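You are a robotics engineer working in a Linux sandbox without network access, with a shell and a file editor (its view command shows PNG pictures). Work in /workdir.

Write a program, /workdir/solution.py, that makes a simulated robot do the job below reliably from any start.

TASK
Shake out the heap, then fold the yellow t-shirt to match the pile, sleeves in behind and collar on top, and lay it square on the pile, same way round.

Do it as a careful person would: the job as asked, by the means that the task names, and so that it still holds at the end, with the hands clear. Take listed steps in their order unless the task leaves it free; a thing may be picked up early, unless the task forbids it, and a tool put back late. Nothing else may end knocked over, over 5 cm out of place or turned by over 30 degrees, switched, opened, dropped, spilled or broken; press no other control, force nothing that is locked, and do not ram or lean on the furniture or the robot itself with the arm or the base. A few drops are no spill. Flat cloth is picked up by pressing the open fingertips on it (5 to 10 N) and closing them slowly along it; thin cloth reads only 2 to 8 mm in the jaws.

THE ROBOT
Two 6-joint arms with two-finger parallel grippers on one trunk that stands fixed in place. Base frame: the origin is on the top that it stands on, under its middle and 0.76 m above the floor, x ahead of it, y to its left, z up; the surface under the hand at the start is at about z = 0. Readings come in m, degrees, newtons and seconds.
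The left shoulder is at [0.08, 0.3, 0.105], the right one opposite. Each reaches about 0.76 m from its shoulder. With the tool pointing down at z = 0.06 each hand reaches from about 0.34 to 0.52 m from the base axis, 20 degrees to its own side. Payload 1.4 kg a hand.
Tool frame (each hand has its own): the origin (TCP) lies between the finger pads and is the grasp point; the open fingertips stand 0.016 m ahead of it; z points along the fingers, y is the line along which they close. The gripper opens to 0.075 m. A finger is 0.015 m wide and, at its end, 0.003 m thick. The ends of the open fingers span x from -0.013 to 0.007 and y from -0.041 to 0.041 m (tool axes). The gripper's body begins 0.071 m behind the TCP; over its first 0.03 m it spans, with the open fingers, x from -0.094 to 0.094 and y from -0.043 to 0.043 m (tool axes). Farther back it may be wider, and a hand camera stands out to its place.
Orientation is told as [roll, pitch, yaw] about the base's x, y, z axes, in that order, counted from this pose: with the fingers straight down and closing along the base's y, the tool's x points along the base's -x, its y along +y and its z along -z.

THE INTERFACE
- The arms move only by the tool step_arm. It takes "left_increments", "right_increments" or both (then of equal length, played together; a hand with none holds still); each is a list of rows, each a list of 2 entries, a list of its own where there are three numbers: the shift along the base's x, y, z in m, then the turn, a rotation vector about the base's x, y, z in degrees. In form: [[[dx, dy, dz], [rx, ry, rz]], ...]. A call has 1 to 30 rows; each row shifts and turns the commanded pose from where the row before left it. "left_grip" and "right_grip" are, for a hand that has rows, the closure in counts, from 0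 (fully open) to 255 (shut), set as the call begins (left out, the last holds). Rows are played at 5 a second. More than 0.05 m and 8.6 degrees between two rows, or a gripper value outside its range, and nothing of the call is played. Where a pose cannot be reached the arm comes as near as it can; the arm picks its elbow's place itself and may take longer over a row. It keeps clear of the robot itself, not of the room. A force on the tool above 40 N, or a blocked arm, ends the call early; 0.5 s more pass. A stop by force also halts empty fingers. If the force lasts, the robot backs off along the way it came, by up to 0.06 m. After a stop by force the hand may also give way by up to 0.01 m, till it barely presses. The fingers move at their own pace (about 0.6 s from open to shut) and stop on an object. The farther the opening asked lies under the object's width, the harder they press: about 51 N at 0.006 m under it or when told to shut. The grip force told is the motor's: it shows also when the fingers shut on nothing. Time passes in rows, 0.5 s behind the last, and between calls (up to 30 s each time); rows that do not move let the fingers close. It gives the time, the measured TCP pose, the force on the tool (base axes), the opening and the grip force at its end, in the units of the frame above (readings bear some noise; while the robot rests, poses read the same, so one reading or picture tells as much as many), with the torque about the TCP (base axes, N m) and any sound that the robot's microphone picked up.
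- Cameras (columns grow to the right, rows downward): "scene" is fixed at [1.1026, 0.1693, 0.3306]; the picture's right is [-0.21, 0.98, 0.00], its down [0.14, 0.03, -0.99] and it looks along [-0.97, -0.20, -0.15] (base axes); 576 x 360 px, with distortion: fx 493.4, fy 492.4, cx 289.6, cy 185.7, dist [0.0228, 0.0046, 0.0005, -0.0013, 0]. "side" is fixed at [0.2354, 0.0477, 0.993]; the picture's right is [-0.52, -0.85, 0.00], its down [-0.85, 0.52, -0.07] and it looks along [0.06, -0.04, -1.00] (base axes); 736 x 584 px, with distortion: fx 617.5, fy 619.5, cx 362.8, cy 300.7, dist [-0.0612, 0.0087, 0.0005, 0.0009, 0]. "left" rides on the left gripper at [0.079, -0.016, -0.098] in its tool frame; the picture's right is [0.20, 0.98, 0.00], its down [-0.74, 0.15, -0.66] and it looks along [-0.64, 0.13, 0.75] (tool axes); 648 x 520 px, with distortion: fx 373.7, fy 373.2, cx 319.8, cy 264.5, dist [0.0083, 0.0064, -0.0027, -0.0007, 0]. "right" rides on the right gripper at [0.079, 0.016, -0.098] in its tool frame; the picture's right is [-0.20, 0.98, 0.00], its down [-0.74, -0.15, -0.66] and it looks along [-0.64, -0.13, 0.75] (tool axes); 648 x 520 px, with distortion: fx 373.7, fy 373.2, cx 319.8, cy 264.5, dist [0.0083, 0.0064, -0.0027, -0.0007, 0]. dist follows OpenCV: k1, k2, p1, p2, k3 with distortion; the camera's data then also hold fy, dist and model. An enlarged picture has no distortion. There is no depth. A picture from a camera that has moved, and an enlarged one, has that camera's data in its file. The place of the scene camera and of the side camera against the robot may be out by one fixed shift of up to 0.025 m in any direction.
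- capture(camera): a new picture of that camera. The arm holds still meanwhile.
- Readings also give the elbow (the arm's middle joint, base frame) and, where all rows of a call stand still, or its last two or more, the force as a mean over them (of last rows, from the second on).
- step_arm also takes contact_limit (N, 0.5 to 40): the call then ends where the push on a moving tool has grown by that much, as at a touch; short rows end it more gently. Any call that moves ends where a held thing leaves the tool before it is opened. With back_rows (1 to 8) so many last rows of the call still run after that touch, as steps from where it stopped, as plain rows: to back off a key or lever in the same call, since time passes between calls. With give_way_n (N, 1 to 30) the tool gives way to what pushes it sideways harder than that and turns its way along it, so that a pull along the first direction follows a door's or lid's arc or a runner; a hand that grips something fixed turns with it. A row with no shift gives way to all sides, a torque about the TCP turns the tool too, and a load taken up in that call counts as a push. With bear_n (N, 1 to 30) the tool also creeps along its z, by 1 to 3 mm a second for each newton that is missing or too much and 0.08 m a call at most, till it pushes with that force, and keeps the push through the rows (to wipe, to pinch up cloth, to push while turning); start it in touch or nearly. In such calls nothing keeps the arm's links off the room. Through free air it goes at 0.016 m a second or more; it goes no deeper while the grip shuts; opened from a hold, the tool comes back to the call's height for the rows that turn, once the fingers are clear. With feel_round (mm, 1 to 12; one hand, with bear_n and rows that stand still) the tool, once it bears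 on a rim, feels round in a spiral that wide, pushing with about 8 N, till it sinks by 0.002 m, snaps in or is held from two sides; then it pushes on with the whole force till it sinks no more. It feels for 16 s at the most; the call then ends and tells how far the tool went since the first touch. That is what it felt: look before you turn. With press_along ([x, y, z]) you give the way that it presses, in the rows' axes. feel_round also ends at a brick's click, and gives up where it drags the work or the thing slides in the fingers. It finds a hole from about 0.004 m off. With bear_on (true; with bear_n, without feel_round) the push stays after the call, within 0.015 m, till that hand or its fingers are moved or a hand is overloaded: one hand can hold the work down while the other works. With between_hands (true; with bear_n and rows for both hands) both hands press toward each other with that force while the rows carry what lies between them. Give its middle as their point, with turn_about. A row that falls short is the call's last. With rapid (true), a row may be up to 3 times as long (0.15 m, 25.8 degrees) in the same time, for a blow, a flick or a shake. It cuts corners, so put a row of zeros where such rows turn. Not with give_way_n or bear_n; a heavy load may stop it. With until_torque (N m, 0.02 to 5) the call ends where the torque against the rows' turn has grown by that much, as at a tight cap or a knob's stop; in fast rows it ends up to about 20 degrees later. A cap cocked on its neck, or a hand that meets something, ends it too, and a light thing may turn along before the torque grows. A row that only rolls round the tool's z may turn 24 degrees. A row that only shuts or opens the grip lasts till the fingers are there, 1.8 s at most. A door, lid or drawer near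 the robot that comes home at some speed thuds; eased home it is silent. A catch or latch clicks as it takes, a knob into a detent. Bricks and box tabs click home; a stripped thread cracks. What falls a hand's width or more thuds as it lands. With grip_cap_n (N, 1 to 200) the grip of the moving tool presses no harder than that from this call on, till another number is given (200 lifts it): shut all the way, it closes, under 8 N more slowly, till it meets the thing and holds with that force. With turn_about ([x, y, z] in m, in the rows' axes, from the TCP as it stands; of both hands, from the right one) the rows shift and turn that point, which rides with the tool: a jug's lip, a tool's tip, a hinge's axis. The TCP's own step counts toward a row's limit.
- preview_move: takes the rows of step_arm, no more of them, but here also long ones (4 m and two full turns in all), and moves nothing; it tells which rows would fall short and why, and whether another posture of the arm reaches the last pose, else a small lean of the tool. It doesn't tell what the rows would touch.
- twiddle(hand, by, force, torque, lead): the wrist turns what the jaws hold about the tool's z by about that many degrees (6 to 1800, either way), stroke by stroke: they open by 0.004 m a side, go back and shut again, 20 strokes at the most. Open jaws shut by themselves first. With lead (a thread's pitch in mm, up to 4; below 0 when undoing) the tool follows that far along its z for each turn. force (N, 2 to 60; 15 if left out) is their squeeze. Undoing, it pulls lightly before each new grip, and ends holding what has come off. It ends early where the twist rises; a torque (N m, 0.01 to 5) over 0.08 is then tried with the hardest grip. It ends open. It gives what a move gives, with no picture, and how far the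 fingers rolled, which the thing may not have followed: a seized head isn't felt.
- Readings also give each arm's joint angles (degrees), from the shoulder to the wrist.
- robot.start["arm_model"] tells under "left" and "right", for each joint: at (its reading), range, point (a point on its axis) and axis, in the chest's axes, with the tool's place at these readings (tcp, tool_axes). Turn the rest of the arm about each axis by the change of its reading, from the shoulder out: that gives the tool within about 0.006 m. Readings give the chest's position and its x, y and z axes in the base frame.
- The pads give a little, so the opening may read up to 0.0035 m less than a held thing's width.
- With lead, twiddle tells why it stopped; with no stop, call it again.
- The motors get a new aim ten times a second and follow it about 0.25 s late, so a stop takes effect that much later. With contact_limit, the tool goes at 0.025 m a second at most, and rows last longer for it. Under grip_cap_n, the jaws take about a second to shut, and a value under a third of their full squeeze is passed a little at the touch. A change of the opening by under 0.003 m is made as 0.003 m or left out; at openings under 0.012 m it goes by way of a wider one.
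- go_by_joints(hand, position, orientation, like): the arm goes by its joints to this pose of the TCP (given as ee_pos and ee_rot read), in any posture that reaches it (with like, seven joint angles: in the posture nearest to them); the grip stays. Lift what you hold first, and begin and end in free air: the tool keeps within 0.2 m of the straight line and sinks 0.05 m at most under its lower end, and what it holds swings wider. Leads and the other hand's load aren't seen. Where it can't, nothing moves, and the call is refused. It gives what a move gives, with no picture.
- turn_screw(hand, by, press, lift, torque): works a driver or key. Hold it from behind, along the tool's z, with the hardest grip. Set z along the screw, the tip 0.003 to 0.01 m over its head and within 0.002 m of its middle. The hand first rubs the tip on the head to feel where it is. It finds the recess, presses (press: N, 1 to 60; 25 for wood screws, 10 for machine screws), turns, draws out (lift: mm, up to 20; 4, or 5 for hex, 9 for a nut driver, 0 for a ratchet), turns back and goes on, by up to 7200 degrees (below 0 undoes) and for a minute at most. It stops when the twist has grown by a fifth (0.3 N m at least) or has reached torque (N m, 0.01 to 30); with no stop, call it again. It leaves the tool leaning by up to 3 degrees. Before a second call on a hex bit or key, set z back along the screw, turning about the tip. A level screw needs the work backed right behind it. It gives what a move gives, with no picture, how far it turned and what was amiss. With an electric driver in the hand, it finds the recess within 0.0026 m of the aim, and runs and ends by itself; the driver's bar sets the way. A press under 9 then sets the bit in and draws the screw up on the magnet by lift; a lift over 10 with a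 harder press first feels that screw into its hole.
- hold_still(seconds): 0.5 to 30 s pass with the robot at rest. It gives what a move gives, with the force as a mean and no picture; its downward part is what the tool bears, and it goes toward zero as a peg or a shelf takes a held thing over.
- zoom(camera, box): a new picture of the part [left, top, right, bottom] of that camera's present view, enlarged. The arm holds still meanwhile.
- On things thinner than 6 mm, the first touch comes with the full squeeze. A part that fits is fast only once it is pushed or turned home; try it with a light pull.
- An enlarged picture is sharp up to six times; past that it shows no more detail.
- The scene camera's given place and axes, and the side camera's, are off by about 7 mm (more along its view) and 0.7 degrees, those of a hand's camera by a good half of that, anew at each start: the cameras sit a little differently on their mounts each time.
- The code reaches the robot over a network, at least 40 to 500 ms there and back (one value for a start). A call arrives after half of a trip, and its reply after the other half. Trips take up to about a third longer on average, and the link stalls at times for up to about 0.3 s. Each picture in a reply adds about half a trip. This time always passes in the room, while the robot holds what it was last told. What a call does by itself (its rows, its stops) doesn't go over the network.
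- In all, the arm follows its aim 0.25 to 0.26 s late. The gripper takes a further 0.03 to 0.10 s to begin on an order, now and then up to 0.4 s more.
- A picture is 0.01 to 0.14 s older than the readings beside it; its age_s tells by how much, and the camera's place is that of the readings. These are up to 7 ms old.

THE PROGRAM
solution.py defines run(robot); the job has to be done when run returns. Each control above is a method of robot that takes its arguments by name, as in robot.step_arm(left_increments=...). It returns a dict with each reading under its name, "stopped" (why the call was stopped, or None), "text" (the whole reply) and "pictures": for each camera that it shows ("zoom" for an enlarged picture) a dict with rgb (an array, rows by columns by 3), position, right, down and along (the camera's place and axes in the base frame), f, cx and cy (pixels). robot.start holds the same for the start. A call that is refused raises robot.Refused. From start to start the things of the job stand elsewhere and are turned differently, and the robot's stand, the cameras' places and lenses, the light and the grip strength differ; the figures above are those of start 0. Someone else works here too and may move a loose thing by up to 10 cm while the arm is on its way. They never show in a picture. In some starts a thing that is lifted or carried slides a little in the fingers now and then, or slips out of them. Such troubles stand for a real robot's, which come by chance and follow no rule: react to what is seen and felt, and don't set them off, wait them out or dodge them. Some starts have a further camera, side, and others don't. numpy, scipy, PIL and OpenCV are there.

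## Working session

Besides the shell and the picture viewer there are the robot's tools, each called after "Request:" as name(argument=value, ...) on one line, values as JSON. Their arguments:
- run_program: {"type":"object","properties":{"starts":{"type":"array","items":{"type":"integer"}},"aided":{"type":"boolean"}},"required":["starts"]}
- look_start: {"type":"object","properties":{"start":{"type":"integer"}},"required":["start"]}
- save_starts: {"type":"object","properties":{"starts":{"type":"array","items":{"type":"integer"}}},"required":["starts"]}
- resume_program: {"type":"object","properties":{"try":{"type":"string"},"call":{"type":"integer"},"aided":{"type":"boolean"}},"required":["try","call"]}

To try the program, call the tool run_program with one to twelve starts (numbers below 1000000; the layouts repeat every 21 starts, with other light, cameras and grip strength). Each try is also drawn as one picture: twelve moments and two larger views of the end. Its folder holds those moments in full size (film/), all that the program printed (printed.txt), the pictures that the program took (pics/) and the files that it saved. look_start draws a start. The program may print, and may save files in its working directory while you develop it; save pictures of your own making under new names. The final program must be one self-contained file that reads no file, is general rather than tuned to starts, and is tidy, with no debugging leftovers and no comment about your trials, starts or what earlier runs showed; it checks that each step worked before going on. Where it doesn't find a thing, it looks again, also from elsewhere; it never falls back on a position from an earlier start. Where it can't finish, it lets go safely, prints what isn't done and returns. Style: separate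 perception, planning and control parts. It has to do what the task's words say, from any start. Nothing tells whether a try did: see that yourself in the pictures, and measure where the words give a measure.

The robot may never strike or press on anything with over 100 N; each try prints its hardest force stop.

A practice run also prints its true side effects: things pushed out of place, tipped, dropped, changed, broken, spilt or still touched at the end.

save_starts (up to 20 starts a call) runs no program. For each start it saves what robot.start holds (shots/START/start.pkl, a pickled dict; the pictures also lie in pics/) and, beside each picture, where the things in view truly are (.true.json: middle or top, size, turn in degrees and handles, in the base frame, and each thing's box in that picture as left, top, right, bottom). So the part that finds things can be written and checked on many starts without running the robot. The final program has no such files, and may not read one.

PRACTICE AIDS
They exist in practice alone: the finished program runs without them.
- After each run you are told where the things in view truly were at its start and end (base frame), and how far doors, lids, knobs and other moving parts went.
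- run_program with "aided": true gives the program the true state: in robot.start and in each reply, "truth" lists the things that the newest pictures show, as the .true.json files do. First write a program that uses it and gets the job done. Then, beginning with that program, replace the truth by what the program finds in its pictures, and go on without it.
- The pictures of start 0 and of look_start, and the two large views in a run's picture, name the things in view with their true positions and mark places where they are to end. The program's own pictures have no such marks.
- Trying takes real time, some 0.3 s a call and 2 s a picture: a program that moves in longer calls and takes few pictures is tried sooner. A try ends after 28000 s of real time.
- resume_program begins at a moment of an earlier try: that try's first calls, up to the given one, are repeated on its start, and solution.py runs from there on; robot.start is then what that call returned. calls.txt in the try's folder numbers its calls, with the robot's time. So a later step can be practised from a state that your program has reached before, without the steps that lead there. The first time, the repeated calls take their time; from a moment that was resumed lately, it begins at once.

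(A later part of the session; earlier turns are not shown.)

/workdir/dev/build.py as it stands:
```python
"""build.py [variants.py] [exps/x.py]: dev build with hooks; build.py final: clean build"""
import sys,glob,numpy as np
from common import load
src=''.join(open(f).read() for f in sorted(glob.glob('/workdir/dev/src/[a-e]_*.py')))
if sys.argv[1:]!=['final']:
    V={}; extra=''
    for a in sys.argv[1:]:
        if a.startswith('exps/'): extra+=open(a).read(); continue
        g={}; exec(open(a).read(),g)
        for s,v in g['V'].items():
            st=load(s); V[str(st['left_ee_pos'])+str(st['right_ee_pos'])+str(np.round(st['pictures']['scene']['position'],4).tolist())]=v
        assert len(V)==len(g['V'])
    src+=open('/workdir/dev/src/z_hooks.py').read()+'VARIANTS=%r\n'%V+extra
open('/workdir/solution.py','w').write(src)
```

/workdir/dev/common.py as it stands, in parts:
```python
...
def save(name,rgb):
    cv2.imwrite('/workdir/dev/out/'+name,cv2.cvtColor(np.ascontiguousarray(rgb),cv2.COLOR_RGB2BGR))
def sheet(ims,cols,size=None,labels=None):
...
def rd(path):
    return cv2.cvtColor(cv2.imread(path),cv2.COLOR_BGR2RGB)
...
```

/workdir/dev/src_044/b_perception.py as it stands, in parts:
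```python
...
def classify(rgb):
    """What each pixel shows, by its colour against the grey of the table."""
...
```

Request:
run_program(starts=[84,85,87,91,92,95,96,97,98,99,101,104], aided=true)

```text
start 84: the program ran to its end; ended at 220 s after 110 calls; force stops 0; side effects: none; picture: runs/044_start84/film.png
truly, at the start (base frame, m): yellow t-shirt middle [0.313, 0.003, 0.033], its own corners (two of the hem, then the upper outer ends) [[0.352, 0.069, 0.002], [0.328, 0.021, 0.001], [0.21, 0.028, 0.001], [0.405, 0.008, 0.001]], the middle of its top edge [0.245, -0.041, 0.003], 19% lying open; folded blue t-shirt middle [0.313, -0.337, 0.031], turned 136.0 degrees; folded green t-shirt middle [0.307, -0.33, 0.01], turned 133.0 degrees; orange middle [0.349, -0.659, 0.038], turned 48.0 degrees; glass middle [0.074, -0.478, 0.045], turned 34.0 degrees; water carafe middle [0.154, -0.593, 0.105], turned 45.0 degrees; fruit bowl middle [0.317, -0.677, 0.036], turned 45.0 degrees; apple middle [0.291, -0.704, 0.037], turned 46.0 degrees
truly, at the end (base frame, m): yellow t-shirt middle [0.323, -0.33, 0.057], its own corners (two of the hem, then the upper outer ends) [[0.252, -0.411, 0.043], [0.251, -0.364, 0.043], [0.324, -0.366, 0.059], [0.37, -0.362, 0.043]], the middle of its top edge [0.238, -0.402, 0.051], 26% lying open; folded blue t-shirt middle [0.313, -0.337, 0.031], turned 136.0 degrees; folded green t-shirt middle [0.307, -0.33, 0.01], turned 133.0 degrees; water carafe middle [0.154, -0.593, 0.105], turned 45.0 degrees; glass middle [0.074, -0.478, 0.045], turned 34.0 degrees

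start 85: the program ran to its end; ended at 209 s after 107 calls; force stops 0; side effects: none; picture: runs/044_start85/film.png
truly, at the start (base frame, m): yellow t-shirt middle [0.291, -0.066, 0.033], its own corners (two of the hem, then the upper outer ends) [[0.31, 0.008, 0.002], [0.3, -0.045, 0.001], [0.185, -0.07, 0.001], [0.378, -0.036, 0.001]], the middle of its top edge [0.237, -0.127, 0.003], 19% lying open; folded blue t-shirt middle [0.344, -0.373, 0.031], turned 142.0 degrees; folded green t-shirt middle [0.339, -0.371, 0.01], turned 139.0 degrees; glass middle [0.082, -0.536, 0.045], turned 69.0 degrees; water carafe middle [0.154, -0.663, 0.105], turned 45.0 degrees
truly, at the end (base frame, m): yellow t-shirt middle [0.348, -0.37, 0.06], its own corners (two of the hem, then the upper outer ends) [[0.302, -0.449, 0.046], [0.306, -0.407, 0.055], [0.362, -0.439, 0.064], [0.346, -0.417, 0.046]], the middle of its top edge [0.276, -0.443, 0.05], 25% lying open; folded blue t-shirt middle [0.344, -0.373, 0.031], turned 142.0 degrees; folded green t-shirt middle [0.339, -0.371, 0.01], turned 139.0 degrees

start 87: the program ran to its end; ended at 132 s after 78 calls; force stops 0; side effects: none; picture: runs/044_start87/film.png
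truly, at the start (base frame, m): yellow t-shirt middle [0.361, -0.055, 0.033], its own corners (two of the hem, then the upper outer ends) [[0.395, 0.014, 0.002], [0.374, -0.035, 0.001], [0.257, -0.037, 0.001], [0.452, -0.043, 0.001]], the middle of its top edge [0.296, -0.103, 0.003], 19% lying open; folded blue t-shirt middle [0.418, -0.363, 0.031], turned 121.0 degrees; folded green t-shirt middle [0.414, -0.354, 0.01], turned 119.0 degrees; glass middle [0.146, -0.525, 0.045], turned 47.0 degrees; water carafe middle [0.225, -0.663, 0.105], turned 45.0 degrees
truly, at the end (base frame, m): yellow t-shirt middle [0.35, -0.051, 0.01], its own corners (two of the hem, then the upper outer ends) [[0.497, 0.024, 0.003], [0.328, -0.197, 0.001], [0.246, -0.193, 0.001], [0.486, 0.03, 0.026]], the middle of its top edge [0.441, -0.118, 0.005], 46% lying open; folded blue t-shirt middle [0.418, -0.363, 0.031], turned 121.0 degrees; folded green t-shirt middle [0.414, -0.354, 0.01], turned 119.0 degrees; glass middle [0.146, -0.525, 0.045], turned 47.0 degrees

start 91: the program ran to its end; ended at 271 s after 138 calls; force stops 0; side effects: none; picture: runs/044_start91/film.png
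truly, at the start (base frame, m): yellow t-shirt middle [0.203, -0.036, 0.033], its own corners (two of the hem, then the upper outer ends) [[0.256, 0.018, 0.002], [0.221, -0.022, 0.001], [0.109, 0.015, 0.001], [0.292, -0.054, 0.001]], the middle of its top edge [0.125, -0.06, 0.003], 19% lying open; folded blue t-shirt middle [0.342, -0.329, 0.031], turned 128.0 degrees; folded green t-shirt middle [0.333, -0.317, 0.01], turned 125.0 degrees; water carafe middle [0.154, -0.593, 0.105], turned 45.0 degrees; glass middle [0.074, -0.514, 0.045], turned 32.0 degrees; fruit bowl middle [0.317, -0.677, 0.036], turned 45.0 degrees
truly, at the end (base frame, m): yellow t-shirt middle [0.289, -0.034, 0.011], its own corners (two of the hem, then the upper outer ends) [[0.26, 0.178, 0.004], [0.421, 0.128, 0.012], [0.449, -0.094, 0.001], [0.119, -0.13, 0.029]], the middle of its top edge [0.299, -0.169, 0.003], 71% lying open; folded blue t-shirt middle [0.345, -0.318, 0.031], turned 126.0 degrees; folded green t-shirt middle [0.336, -0.308, 0.01], turned 124.0 degrees; water carafe middle [0.154, -0.593, 0.105], turned 45.0 degrees

start 92: the program ran to its end; ended at 149 s after 73 calls; force stops 0; side effects: none; picture: runs/044_start92/film.png
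truly, at the start (base frame, m): yellow t-shirt middle [0.425, 0.108, 0.033], its own corners (two of the hem, then the upper outer ends) [[0.418, 0.184, 0.002], [0.426, 0.131, 0.001], [0.327, 0.068, 0.001], [0.497, 0.165, 0.001]], the middle of its top edge [0.395, 0.032, 0.003], 19% lying open; glass middle [0.66, -0.348, 0.045], turned 90.0 degrees; water carafe middle [0.778, -0.36, 0.105], turned 90.0 degrees; folded blue t-shirt middle [0.713, -0.03, 0.031], turned 169.0 degrees; folded green t-shirt middle [0.701, -0.027, 0.01], turned 166.0 degrees
truly, at the end (base frame, m): yellow t-shirt middle [0.717, -0.028, 0.056], its own corners (two of the hem, then the upper outer ends) [[0.696, -0.106, 0.043], [0.644, -0.081, 0.05], [0.748, -0.057, 0.059], [0.718, -0.034, 0.043]], the middle of its top edge [0.694, -0.132, 0.049], 28% lying open; glass middle [0.66, -0.348, 0.045], turned 90.0 degrees

start 95: the program ran to its end; ended at 191 s after 77 calls; force stops 0; side effects: none; picture: runs/044_start95/film.png
truly, at the start (base frame, m): yellow t-shirt middle [0.292, 0.046, 0.033], its own corners (two of the hem, then the upper outer ends) [[0.321, 0.117, 0.002], [0.303, 0.066, 0.001], [0.186, 0.058, 0.001], [0.382, 0.063, 0.001]], the middle of its top edge [0.229, -0.006, 0.003], 19% lying open; folded blue t-shirt middle [0.325, -0.281, 0.031], turned 149.0 degrees; folded green t-shirt middle [0.322, -0.281, 0.01], turned 146.0 degrees; orange middle [0.349, -0.659, 0.038], turned 48.0 degrees; water carafe middle [0.154, -0.593, 0.105], turned 45.0 degrees; fruit bowl middle [0.317, -0.677, 0.036], turned 45.0 degrees; glass middle [0.058, -0.492, 0.045], turned 71.0 degrees
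truly, at the end (base frame, m): yellow t-shirt middle [0.336, -0.264, 0.056], its own corners (two of the hem, then the upper outer ends) [[0.286, -0.31, 0.043], [0.268, -0.335, 0.043], [0.357, -0.308, 0.063], [0.42, -0.306, 0.011]], the middle of its top edge [0.277, -0.368, 0.043], 28% lying open; folded blue t-shirt middle [0.322, -0.279, 0.031], turned 153.0 degrees; folded green t-shirt middle [0.318, -0.278, 0.01], turned 150.0 degrees; water carafe middle [0.154, -0.593, 0.105], turned 45.0 degrees

start 96: the program ran to its end; ended at 286 s after 130 calls; force stops 0; side effects: none; picture: runs/044_start96/film.png
truly, at the start (base frame, m): yellow t-shirt middle [0.287, -0.062, 0.033], its own corners (two of the hem, then the upper outer ends) [[0.316, 0.009, 0.002], [0.298, -0.042, 0.001], [0.181, -0.051, 0.001], [0.377, -0.044, 0.001]], the middle of its top edge [0.225, -0.114, 0.003], 19% lying open; folded blue t-shirt middle [0.325, -0.364, 0.031], turned 166.0 degrees; folded green t-shirt middle [0.316, -0.357, 0.01], turned 163.0 degrees; glass middle [0.075, -0.583, 0.045], turned 27.0 degrees; water carafe middle [0.154, -0.663, 0.105], turned 45.0 degrees; orange middle [0.349, -0.73, 0.038], turned 48.0 degrees
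truly, at the end (base frame, m): yellow t-shirt middle [0.263, -0.026, 0.014], its own corners (two of the hem, then the upper outer ends) [[0.416, 0.096, 0.002], [0.314, 0.147, 0.004], [0.305, -0.134, 0.01], [0.284, 0.027, 0.022]], the middle of its top edge [0.187, -0.162, 0.02], 41% lying open; folded blue t-shirt middle [0.339, -0.337, 0.031], turned 168.0 degrees; folded green t-shirt middle [0.329, -0.332, 0.01], turned 165.0 degrees

start 97: the program ran to its end; ended at 272 s after 127 calls; force stops 0; side effects: none; picture: runs/044_start97/film.png
truly, at the start (base frame, m): yellow t-shirt middle [0.249, 0.01, 0.033], its own corners (two of the hem, then the upper outer ends) [[0.268, 0.084, 0.002], [0.257, 0.031, 0.001], [0.143, 0.006, 0.001], [0.335, 0.04, 0.001]], the middle of its top edge [0.194, -0.051, 0.003], 19% lying open; folded blue t-shirt middle [0.309, -0.342, 0.031], turned 131.0 degrees; folded green t-shirt middle [0.302, -0.332, 0.01], turned 129.0 degrees; orange middle [0.278, -0.659, 0.038], turned 48.0 degrees; glass middle [0.016, -0.448, 0.045], turned 72.0 degrees; fruit bowl middle [0.246, -0.677, 0.036], turned 45.0 degrees; water carafe middle [0.083, -0.593, 0.105], turned 45.0 degrees
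truly, at the end (base frame, m): yellow t-shirt middle [0.3, -0.063, 0.012], its own corners (two of the hem, then the upper outer ends) [[0.225, 0.125, 0.032], [0.111, -0.128, 0.018], [0.383, -0.184, 0.037], [0.461, 0.055, 0.002]], the middle of its top edge [0.407, -0.119, 0.008], 65% lying open; folded blue t-shirt middle [0.308, -0.347, 0.031], turned 130.0 degrees; folded green t-shirt middle [0.301, -0.336, 0.01], turned 128.0 degrees

start 98: the program ran to its end; ended at 200 s after 82 calls; force stops 0; side effects: none; picture: runs/044_start98/film.png
truly, at the start (base frame, m): yellow t-shirt middle [0.453, 0.13, 0.033], its own corners (two of the hem, then the upper outer ends) [[0.42, 0.199, 0.002], [0.446, 0.152, 0.001], [0.374, 0.059, 0.001], [0.5, 0.209, 0.001]], the middle of its top edge [0.45, 0.049, 0.003], 19% lying open; glass middle [0.645, -0.332, 0.045], turned 103.0 degrees; water carafe middle [0.778, -0.36, 0.105], turned 90.0 degrees
truly, at the end (base frame, m): yellow t-shirt middle [0.757, -0.012, 0.059], its own corners (two of the hem, then the upper outer ends) [[0.744, -0.105, 0.043], [0.724, -0.086, 0.048], [0.765, -0.039, 0.058], [0.772, -0.032, 0.043]], the middle of its top edge [0.74, -0.118, 0.051], 25% lying open; glass middle [0.645, -0.332, 0.045], turned 103.0 degrees

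start 99: the program ran to its end; ended at 151 s after 73 calls; force stops 0; side effects: none; picture: runs/044_start99/film.png
truly, at the start (base frame, m): yellow t-shirt middle [0.224, 0.02, 0.033], its own corners (two of the hem, then the upper outer ends) [[0.15, 0.0, 0.002], [0.201, 0.017, 0.001], [0.278, -0.071, 0.001], [0.155, 0.081, 0.001]], the middle of its top edge [0.303, 0.002, 0.003], 19% lying open; folded blue t-shirt middle [0.319, 0.272, 0.031], turned -105.0 degrees; folded green t-shirt middle [0.315, 0.264, 0.01], turned -108.0 degrees; glass middle [0.64, 0.277, 0.045], turned -176.0 degrees; water carafe middle [0.66, 0.378, 0.105], turned 180.0 degrees; orange middle [0.553, 0.566, 0.038], turned -177.0 degrees; fruit bowl middle [0.589, 0.556, 0.036], turned -180.0 degrees; apple middle [0.626, 0.558, 0.037], turned -179.0 degrees
truly, at the end (base frame, m): yellow t-shirt middle [0.319, 0.284, 0.058], its own corners (two of the hem, then the upper outer ends) [[0.404, 0.251, 0.054], [0.387, 0.257, 0.062], [0.334, 0.334, 0.054], [0.386, 0.238, 0.043]], the middle of its top edge [0.42, 0.253, 0.052], 24% lying open; folded blue t-shirt middle [0.319, 0.286, 0.031], turned -109.0 degrees; folded green t-shirt middle [0.315, 0.271, 0.01], turned -110.0 degrees; water carafe middle [0.66, 0.378, 0.105], turned 180.0 degrees; glass middle [0.64, 0.277, 0.045], turned -176.0 degrees

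start 101: the program ran to its end; ended at 287 s after 113 calls; force stops 0; side effects: none; picture: runs/044_start101/film.png
truly, at the start (base frame, m): yellow t-shirt middle [0.336, 0.003, 0.033], its own corners (two of the hem, then the upper outer ends) [[0.365, 0.073, 0.002], [0.347, 0.023, 0.001], [0.23, 0.013, 0.001], [0.426, 0.02, 0.001]], the middle of its top edge [0.274, -0.05, 0.003], 19% lying open; folded blue t-shirt middle [0.359, -0.322, 0.031], turned 149.0 degrees; folded green t-shirt middle [0.356, -0.322, 0.01], turned 146.0 degrees; glass middle [0.164, -0.49, 0.045], turned 48.0 degrees; water carafe middle [0.225, -0.593, 0.105], turned 45.0 degrees
truly, at the end (base frame, m): yellow t-shirt middle [0.366, -0.001, 0.009], its own corners (two of the hem, then the upper outer ends) [[0.479, 0.042, 0.001], [0.304, -0.128, 0.002], [0.296, -0.192, 0.009], [0.486, 0.125, 0.007]], the middle of its top edge [0.467, -0.078, 0.002], 53% lying open; folded blue t-shirt middle [0.359, -0.322, 0.031], turned 149.0 degrees; folded green t-shirt middle [0.356, -0.322, 0.01], turned 146.0 degrees; glass middle [0.164, -0.49, 0.045], turned 48.0 degrees; water carafe middle [0.225, -0.593, 0.105], turned 45.0 degrees

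start 104: the program ran to its end; ended at 173 s after 89 calls; force stops 0; side effects: none; picture: runs/044_start104/film.png
truly, at the start (base frame, m): yellow t-shirt middle [0.235, -0.056, 0.033], its own corners (two of the hem, then the upper outer ends) [[0.296, -0.011, 0.002], [0.255, -0.045, 0.001], [0.15, 0.008, 0.001], [0.321, -0.088, 0.001]], the middle of its top edge [0.155, -0.069, 0.003], 19% lying open; folded blue t-shirt middle [0.325, -0.264, 0.031], turned 134.0 degrees; folded green t-shirt middle [0.319, -0.256, 0.01], turned 131.0 degrees; orange middle [0.349, -0.659, 0.038], turned 48.0 degrees; glass middle [0.087, -0.5, 0.045], turned 72.0 degrees; water carafe middle [0.154, -0.593, 0.105], turned 45.0 degrees; fruit bowl middle [0.317, -0.677, 0.036], turned 45.0 degrees; apple middle [0.291, -0.704, 0.037], turned 46.0 degrees
truly, at the end (base frame, m): yellow t-shirt middle [0.331, -0.246, 0.056], its own corners (two of the hem, then the upper outer ends) [[0.275, -0.243, 0.043], [0.226, -0.267, 0.047], [0.299, -0.264, 0.051], [0.379, -0.237, 0.042]], the middle of its top edge [0.249, -0.34, 0.045], 29% lying open; folded blue t-shirt middle [0.325, -0.264, 0.031], turned 134.0 degrees; folded green t-shirt middle [0.319, -0.256, 0.01], turned 131.0 degrees; water carafe middle [0.154, -0.593, 0.105], turned 45.0 degrees
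```

```bash
cd /workdir/dev; cat > seq.sh <<'E'
for d in $(ls -d ../runs/$1_start* | sort -V); do echo -n "${d##*start}: "; grep -E "PERFORM|DONE|untidiness|worst_of|Traceback|Not done" $d/log.txt | sed -E 's/ +PERFORM ([a-z]+) back_up (.)[A-Za-z]+ t ([0-9]+)/\1@\3/; s/ +worst_of (....).*/w\1/; s/ +untidiness (....).*/U\1/; s/ +DONE /D/' | tr '\n' ' '; grep -o "w=[0-9]*" $d/log.txt | tail -1; done
E
bash seq.sh 044; python3 story.py 044 84,85,91,96,97,101,98 160 "" "slice(1,11)"
```

```text
84: draw@2 ends@29 hem@60 sleeves@89 hem@120 halve@149 wrap@174 w1.09 w0.27 U0.55 DTrue w0.27 w=2324
85: draw@2 ends@28 sleeves@55 hem@99 halve@129 wrap@153 w1.45 w0.45 U0.89 DTrue w0.27 w=2238
87: draw@2 ends@31 hem@58 halve@86 Not done: the pile is not to be seen w=1520
91: draw@2 ends@30 hem@59 halve@89 wrap@113 w1.63 w0.90 w0.81 U1.02 DFalse w1.45 draw@180 ends@210 hem@240 Not done: dev time limit w=2671
92: draw@2 ends@33 hem@59 halve@88 wrap@114 w0.45 U0.53 DTrue w0.54 w=1687
95: draw@2 ends@38 hem@76 halve@110 wrap@139 w3.18 w0.54 U0.50 DTrue w0.54 w=2082
96: draw@2 ends@28 hem@58 halve@87 wrap@111     worst_of 2.0     worst_of 1.0 w1.36     worst_of 2.0 draw@190 ends@220 sleeves@253 Not done: dev time limit w=2814
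97: draw@2 ends@28 hem@57 halve@87 sleeves@110 draw@141 ends@171 hem@201 hem@238 Not done: dev time limit w=2832
98: draw@2 ends@37 hem@74 halve@113 wrap@145 w0.81 w0.45 U0.78 DTrue w0.45 w=2075
99: draw@3 ends@29 hem@56 halve@87 wrap@112 w0.54 U0.70 DTrue w0.45 w=1729
101: draw@2 ends@30 sleeves@66 hem@107 sleeves@144 hem@183 hem@221 halve@259 Not done: dev time limit w=2574
104: draw@2 ends@37 hem@69 halve@97 wrap@122 w1.72 w0.54 U0.93 DTrue w1.18 w=2143
(1043, 1600, 3)
```

View /workdir/dev/out/m.png

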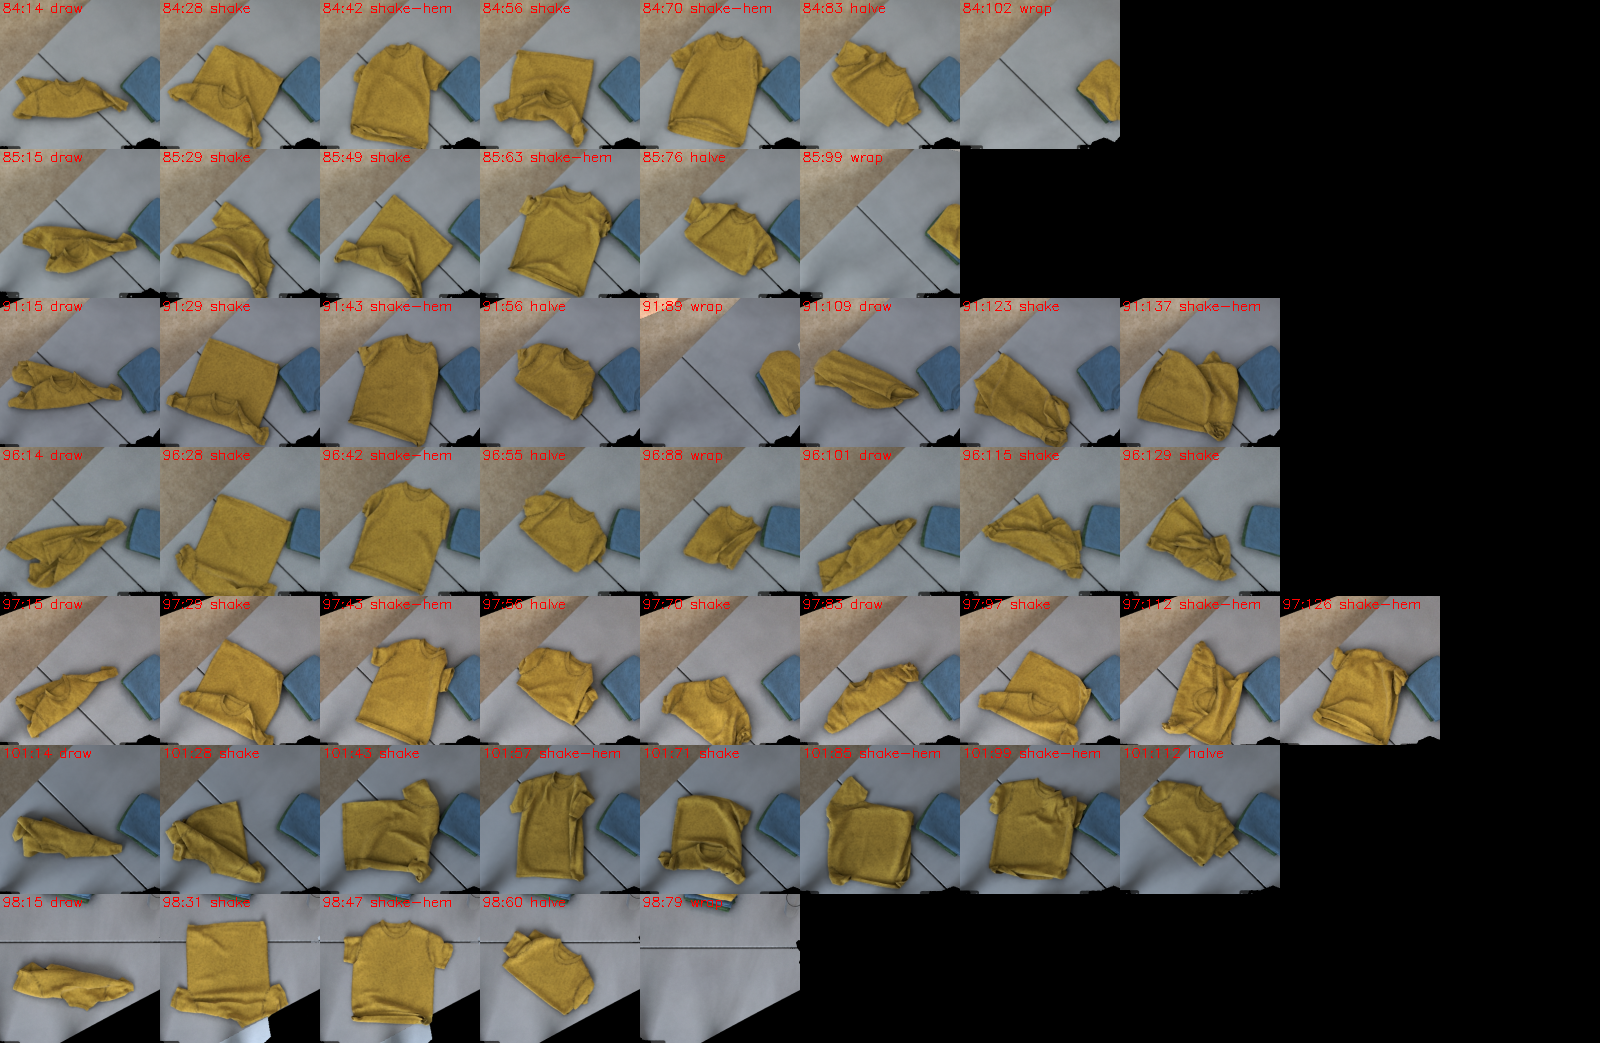

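```bash
cd /workdir/dev; cat > endsnap.py <<'E'
from common import *
import glob,sys
ims=[];W=int(sys.argv[3]); S=sys.argv[2].split(',')
for s in S:
    fs=sorted(glob.glob(f'../runs/{sys.argv[1]}_start{s}/snap_*_end.png'))[-2:]
    for f in fs:
        im=cv2.resize(rd(f),(W,W),interpolation=cv2.INTER_AREA).astype(np.float32); im=np.clip(im*225/np.percentile(im,99),0,255).astype(np.uint8).copy(); cv2.putText(im,str(s),(2,14),0,0.5,(255,0,0),1); ims.append(im)
n=1600//W; out=[]
for i in range(0,len(S),n):
    a=ims[2*i:2*(i+n)]; pad=[np.zeros_like(a[0])]*(n-len(a)//2); out+=a[0::2]+pad+a[1::2]+pad
save('m.png',sheet(out,n))
E
python3 endsnap.py 044 84,85,91,92,95,98,99,104 400
for s in 84 85 91 92 95 98 99 104; do echo -n "$s "; grep -E "find_package" ../runs/044_start$s/log.txt | head -1 | cut -c17-160; grep -E "find_overhangs" ../runs/044_start$s/log.txt | tail -1 | cut -c19-260; done; grep -E "find_pile|peer|pic" ../runs/044_start87/log.txt | tail -32 | cut -c1-110 | grep -v "^\[.*peer"; grep find_halved ../runs/044_start*/log.txt | cut -c13-
```

```text
84  [([0.235,-0.416],46.1),0.2192,0.1775,0.0043,0.0035,0.0,0.004,0.0808]
 [[99,99,99,99,-2,0,0,2,0,0,0,0,-2,0,0,-2],[-2,-2,-2,-4,-2,-2,-2,-4,-4,-8,-6,-4,0,4,4,6],[-6,-2,2,2,2,2,2,0,0,0,0,0],[99,-2,4,-2,-4,-6,-8,-12,-12,-12,-10,-6],4]
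85  [([0.277,-0.456],51.6),0.2248,0.1829,0.0074,0.0032,0.0,0.016,0.1296]
 [[99,99,-4,-2,0,0,2,2,4,2,2,2,2,-2,-6,-8],[-8,-8,-6,-6,-4,-4,-4,-2,0,0,2,4,6,4,4,4],[-12,-4,-2,0,-2,-2,-4,-4,-4,-4,-4,-2],[99,99,99,99,99,99,99,99,99,-8,-10,-10],6]
91  [([0.254,-0.375],33.0),0.2486,0.1872,0.0076,0.0067,0.0124,0.014,0.0583]
 [[99,99,99,4,4,6,6,8,8,8,6,0,-4,-4,-6,-8],[16,18,16,14,16,14,12,8,8,4,2,0,-2,-2,-4,-6],[-4,4,12,22,26,30,28,26,22,16,10,6],[99,99,0,2,4,0,-4,-6,-8,-6,-4,4],32]
92  [([0.697,-0.146],80.5),0.2175,0.187,0.0085,0.0034,0.0148,0.01,0.0681]
 [[4,4,6,8,8,8,10,10,10,10,10,10,12,10,10,10],[-8,-8,-4,-6,-4,-4,-4,0,0,0,0,-2,0,2,2,4],[-2,-2,-4,-4,-6,-6,-8,-8,-10,-10,-12,-12],[0,6,8,2,2,2,2,2,2,2,6,4],0]
95  [([0.276,-0.366],64.0),0.2325,0.1811,0.008,0.0031,0.0,0.01,0.0714]
 [[-12,-8,-6,-4,0,0,-2,-2,-2,-2,-2,-2,-6,-6,-6,-6],[0,0,0,-2,0,2,2,2,4,4,4,4,6,6,4,6],[0,2,8,12,14,12,12,12,8,6,4,-2],[2,4,4,-4,-6,-8,-10,-8,-6,-2,0,-8],10]
98  [([0.736,-0.126],79.2),0.2248,0.1813,0.004,0.0037,0.0236,-0.004,0.0828]
 [[4,4,6,8,6,10,8,8,0,2,0,-2,-6,-8,-10,-12],[-12,-8,-8,-8,-8,-8,-6,-6,-6,-8,-8,-8,-10,-10,-12,-14],[-12,-10,-10,-8,-6,-8,-6,-6,-4,-2,-2,99],[6,14,12,10,6,6,6,6,6,10,8,-2],-10]
99  [([0.423,0.257],162.2),0.2198,0.1705,0.004,0.0054,0.0212,0.004,0.0855]
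 [[-6,-8,-6,-8,-8,-8,-10,-10,-12,99,99,99,99,99,99,99],[-14,-14,-12,-10,-12,-10,-10,-8,-6,-4,-4,0,0,0,2,2],[99,99,-2,-2,-4,-4,-6,-8,-8,-10,-6,-10],[4,4,8,2,0,-4,0,0,2,4,6,2],2]
104  [([0.251,-0.344],46.5),0.2203,0.1954,0.0045,0.0058,0.0,-0.004,0.1351]
 [[99,99,10,10,99,4,-10,-8,-8,-8,-8,-8,-8,-6,-6,-4],[22,28,26,22,22,20,20,16,18,20,22,22,24,24,26,26],[0,2,4,4,4,-2,-4,-4,-2,-4,-6,-6],[99,12,99,99,99,0,0,0,0,2,10,-2],2]
[17] pic right
[28] pic side
[30] pic left
[31] pic right
[42] pic side
[44] pic left
[45] pic right
[55] pic side
    find_pile [([0.321,-0.425],32.1),0.3672,0.0009,True]
[57] pic side
    find_pile [([0.321,-0.423],31.5),0.5547,0.0013,True]
[60] pic right
[62] pic right
    find_pile None
[64] pic left
[66] pic left
    find_pile None
[69] pic right
[71] pic right
    find_pile None
[74] pic right
[76] pic right
    find_pile None
[78] pic scene
start104/log.txt:    find_halved [([0.41,-0.042],149.3),0.2343,[0.128,0.184],0.0044,0.0961,0.093]
start84/log.txt:    find_halved [([0.432,-0.1],138.5),0.2271,[0.155,0.151],0.0037,0.0787,0.1248]
start85/log.txt:    find_halved [([0.435,-0.137],144.9),0.2351,[0.157,0.141],0.0037,0.0758,0.1289]
start87/log.txt:    find_halved [([0.444,-0.123],142.1),0.2278,[0.157,0.157],0.0017,0.064,0.0894]
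start91/log.txt:    find_halved [([0.453,-0.099],147.0),0.2275,[0.15,0.146],0.0034,0.0961,0.0507]
start92/log.txt:    find_halved [([0.459,-0.081],141.9),0.221,[0.152,0.168],0.0012,0.0925,0.0453]
start95/log.txt:    find_halved [([0.42,-0.036],148.5),0.2279,[0.14,0.168],0.004,0.0714,0.068]
start96/log.txt:    find_halved [([0.435,-0.139],140.0),0.233,[0.145,0.153],0.0035,0.0852,0.0881]
start96/log.txt:    find_halved [([0.438,-0.058],164.6),0.2309,[0.107,0.107],0.0063,0.0177,0.126]
start97/log.txt:    find_halved [([0.419,-0.123],141.7),0.2468,[0.143,0.143],0.0042,0.0829,0.0977]
start98/log.txt:    find_halved [([0.46,-0.079],141.3),0.2282,[0.161,0.165],0.0019,0.0777,0.0452]
start99/log.txt:    find_halved [([0.455,-0.095],141.6),0.2256,[0.15,0.162],0.0022,0.0873,0.0485]
```

View /workdir/dev/out/m.png

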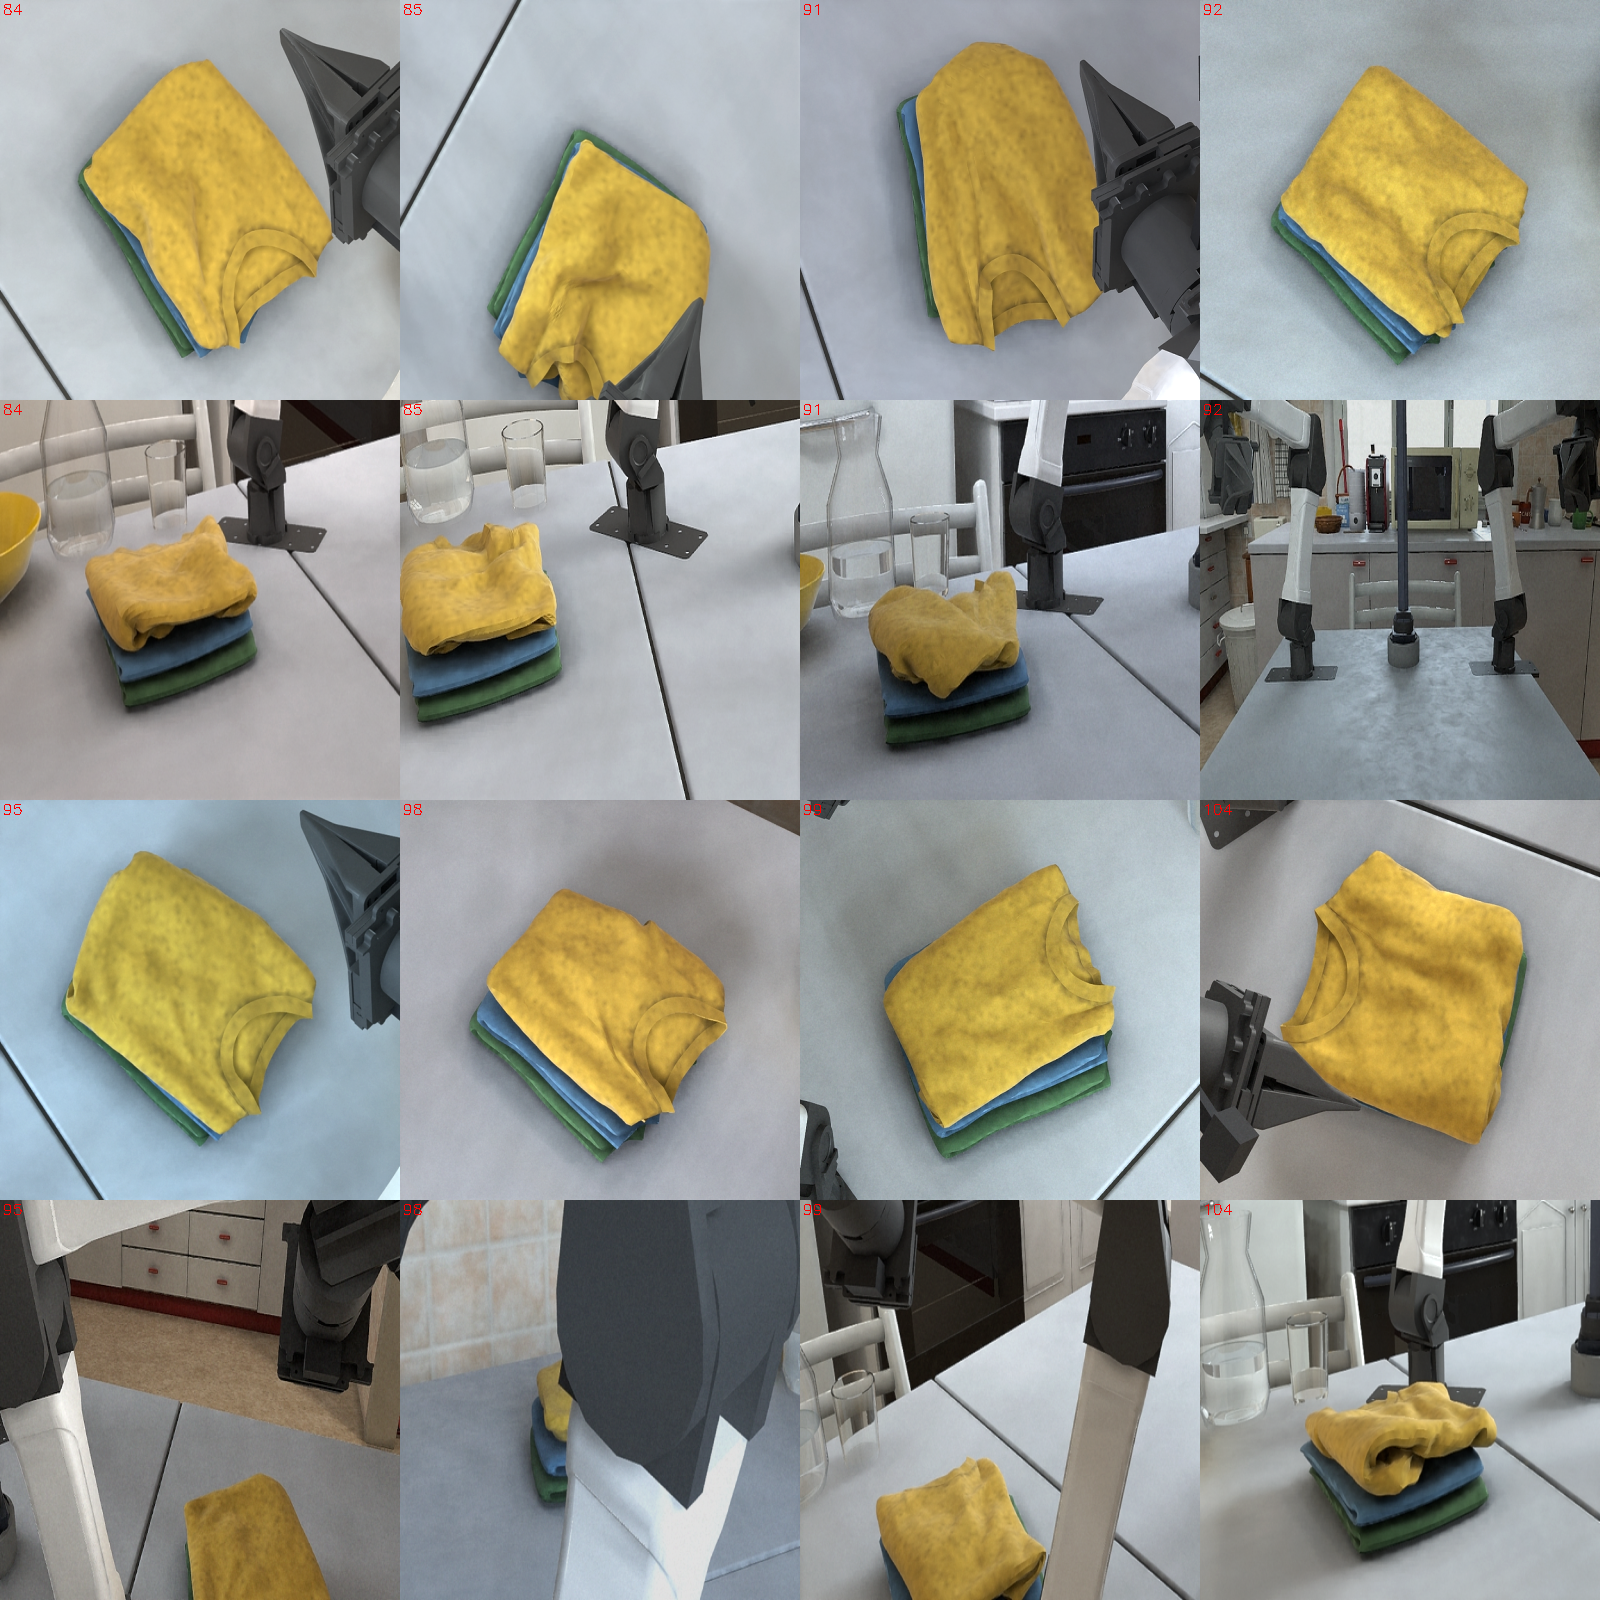

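```bash
cd /workdir/dev; ls ../runs/044_start87/pics | tail -14 | tr '\n' ' '; python3 build.py final; python3 - <<'E'
from plib2 import *
ims=[]
for f in sorted(glob.glob('../runs/044_start87/pics/*right.png'))[-6:-4]+sorted(glob.glob('../runs/044_start87/pics/*side.png'))[-1:]:
    im=rd(f); lab=m.classify(im); pal=np.array([[0,0,0],[255,0,255],[200,200,200],[255,200,0],[0,0,255],[0,200,0]],np.uint8)
    ims+=[cv2.resize(im,(400,320)),cv2.resize(pal[lab],(400,320))]
for f in sorted(glob.glob('../runs/044_start96/hold_*.png'))+sorted(glob.glob('../runs/044_start91/hold_*.png'))[:2]:
    im=rd(f)[int(0.25/0.002):int(0.57/0.002),int(0.15/0.002):int(0.55/0.002)][::-1,::-1]; ims.append(cv2.resize(im,(400,320)))
save('m.png',sheet(ims,4))
E
grep -E "find_overhangs|corrected|HOLD|find_pile" ../runs/044_start96/log.txt | cut -c1-270; grep -E "find_overhangs|corrected|find_pile" ../runs/044_start91/log.txt | cut -c1-270
```

```text
081_left.json 081_left.png 083_left.json 083_left.png 086_right.json 086_right.png 089_right.json 089_right.png 092_right.json 092_right.png 094_right.json 094_right.png 096_scene.json 096_scene.png     find_pile [([0.299,-0.464],75.8),0.9453,0.0022,True]
    HOLD 70 ([0.299, -0.464], 75.8) (0.084, [0.316, -0.34, 0.059], [0.358, -0.451, 0.051], [[0.253, -0.414, 0.042], [0.286, -0.406, 0.051], [0.353, -0.408, 0.059], [0.289, -0.361, 0.042]])
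    find_overhangs [[99,-10,-8,-10,-8,99,-20,-22,-24,-26,-32,-36,-38,-42,-44,-50],[99,99,99,99,99,99,99,99,99,99,99,99,99,99,99,99],[-70,99,99,-4,16,18,14,12,99,99,99,99],[99,99,99,99,99,99,99,99,99,99,99,99],-40]
    corrected [[-0.009,0.025],[0.03,-0.06],[0.03,-0.06]]
    HOLD 74 ([0.299, -0.464], 75.8) (0.097, [0.317, -0.334, 0.058], [0.333, -0.452, 0.042], [[0.319, -0.389, 0.043], [0.262, -0.414, 0.048], [0.334, -0.408, 0.054], [0.308, -0.332, 0.043]])
    find_overhangs [[99,99,-12,-8,-4,-2,-4,-8,-8,-12,-14,-16,-16,-18,99,-28],[99,99,6,8,8,8,10,10,12,12,16,20,22,16,10,14],[99,8,20,28,22,16,12,8,6,99,99,99],[99,99,99,99,99,99,99,-8,99,-12,99,-12],-18]
    corrected [[-0.016,0.025],[0.017,-0.06],[0.017,-0.06]]
    HOLD 78 ([0.299, -0.464], 75.8) (0.097, [0.322, -0.336, 0.06], [0.33, -0.461, 0.034], [[0.28, -0.361, 0.043], [0.379, -0.365, 0.067], [0.335, -0.415, 0.046], [0.311, -0.34, 0.042]])
    find_overhangs [[-12,-6,-6,-8,-12,99,-16,99,99,-22,-26,-28,-30,99,-36,99],[99,4,4,6,6,6,6,6,10,10,12,18,16,99,10,20],[-70,99,10,16,22,20,14,6,0,99,99,99],[99,99,99,99,99,99,99,-10,-10,-10,-8,-8],-12]
    corrected [[-0.021,0.025],[0.028,-0.06],[0.028,-0.06]]
    HOLD 82 ([0.299, -0.464], 75.8) (0.089, [0.33, -0.332, 0.058], [0.335, -0.465, 0.035], [[0.288, -0.335, 0.043], [0.383, -0.367, 0.059], [0.339, -0.416, 0.043], [0.312, -0.325, 0.043]])
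    find_overhangs [[-12,0,4,4,0,-2,-6,-8,-10,-14,-16,-16,-16,-18,-20,-20],[99,4,4,4,4,4,4,4,6,99,10,14,99,99,12,14],[-8,38,44,46,44,38,16,2,-4,99,99,99],[99,99,99,99,99,99,-10,-2,-4,-4,-6,-4],-24]
    corrected [[-0.024,0.025],[-0.012,-0.06],[-0.012,-0.06]]
    find_pile [([0.252,-0.399],38.5),0.7812,0.0017,True]
    find_overhangs [[-24,-24,-24,-24,-24,-24,-24,-26,-28,-28,-30,-30,-32,-36,-36,-38],[99,99,99,99,99,99,99,-14,-14,-16,99,99,99,99,99,99],[-70,99,-6,8,14,16,16,14,14,12,14,10],[99,-10,-10,99,99,99,99,99,99,99,99,99],0]
    corrected [[-0.009,0.0],[0.025,-0.04],[0.025,-0.051]]
    find_overhangs [[-4,-2,-2,-2,-2,-4,-4,-6,-8,-10,-10,99,99,99,-20,-24],[99,99,99,99,99,99,-14,-14,-14,-16,99,99,99,99,99,99],[99,-10,2,6,6,8,10,8,10,10,99,99],[-8,-2,0,99,99,99,99,99,99,99,99,99],0]
    corrected [[-0.016,0.0],[0.03,-0.05],[0.03,-0.06]]
    find_overhangs [[-4,-2,-2,-2,-2,0,0,2,2,4,2,0,-4,-4,-8,-10],[99,99,99,99,99,-16,-16,-16,-18,99,99,99,99,99,99,99],[-10,-2,4,12,16,18,18,16,14,10,99,99],[-2,2,8,8,99,99,99,99,99,99,99,99],0]
    find_overhangs [[99,99,99,4,4,6,6,8,8,8,6,0,-4,-4,-6,-8],[16,18,16,14,16,14,12,8,8,4,2,0,-2,-2,-4,-6],[-4,4,12,22,26,30,28,26,22,16,10,6],[99,99,0,2,4,0,-4,-6,-8,-6,-4,4],32]
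```

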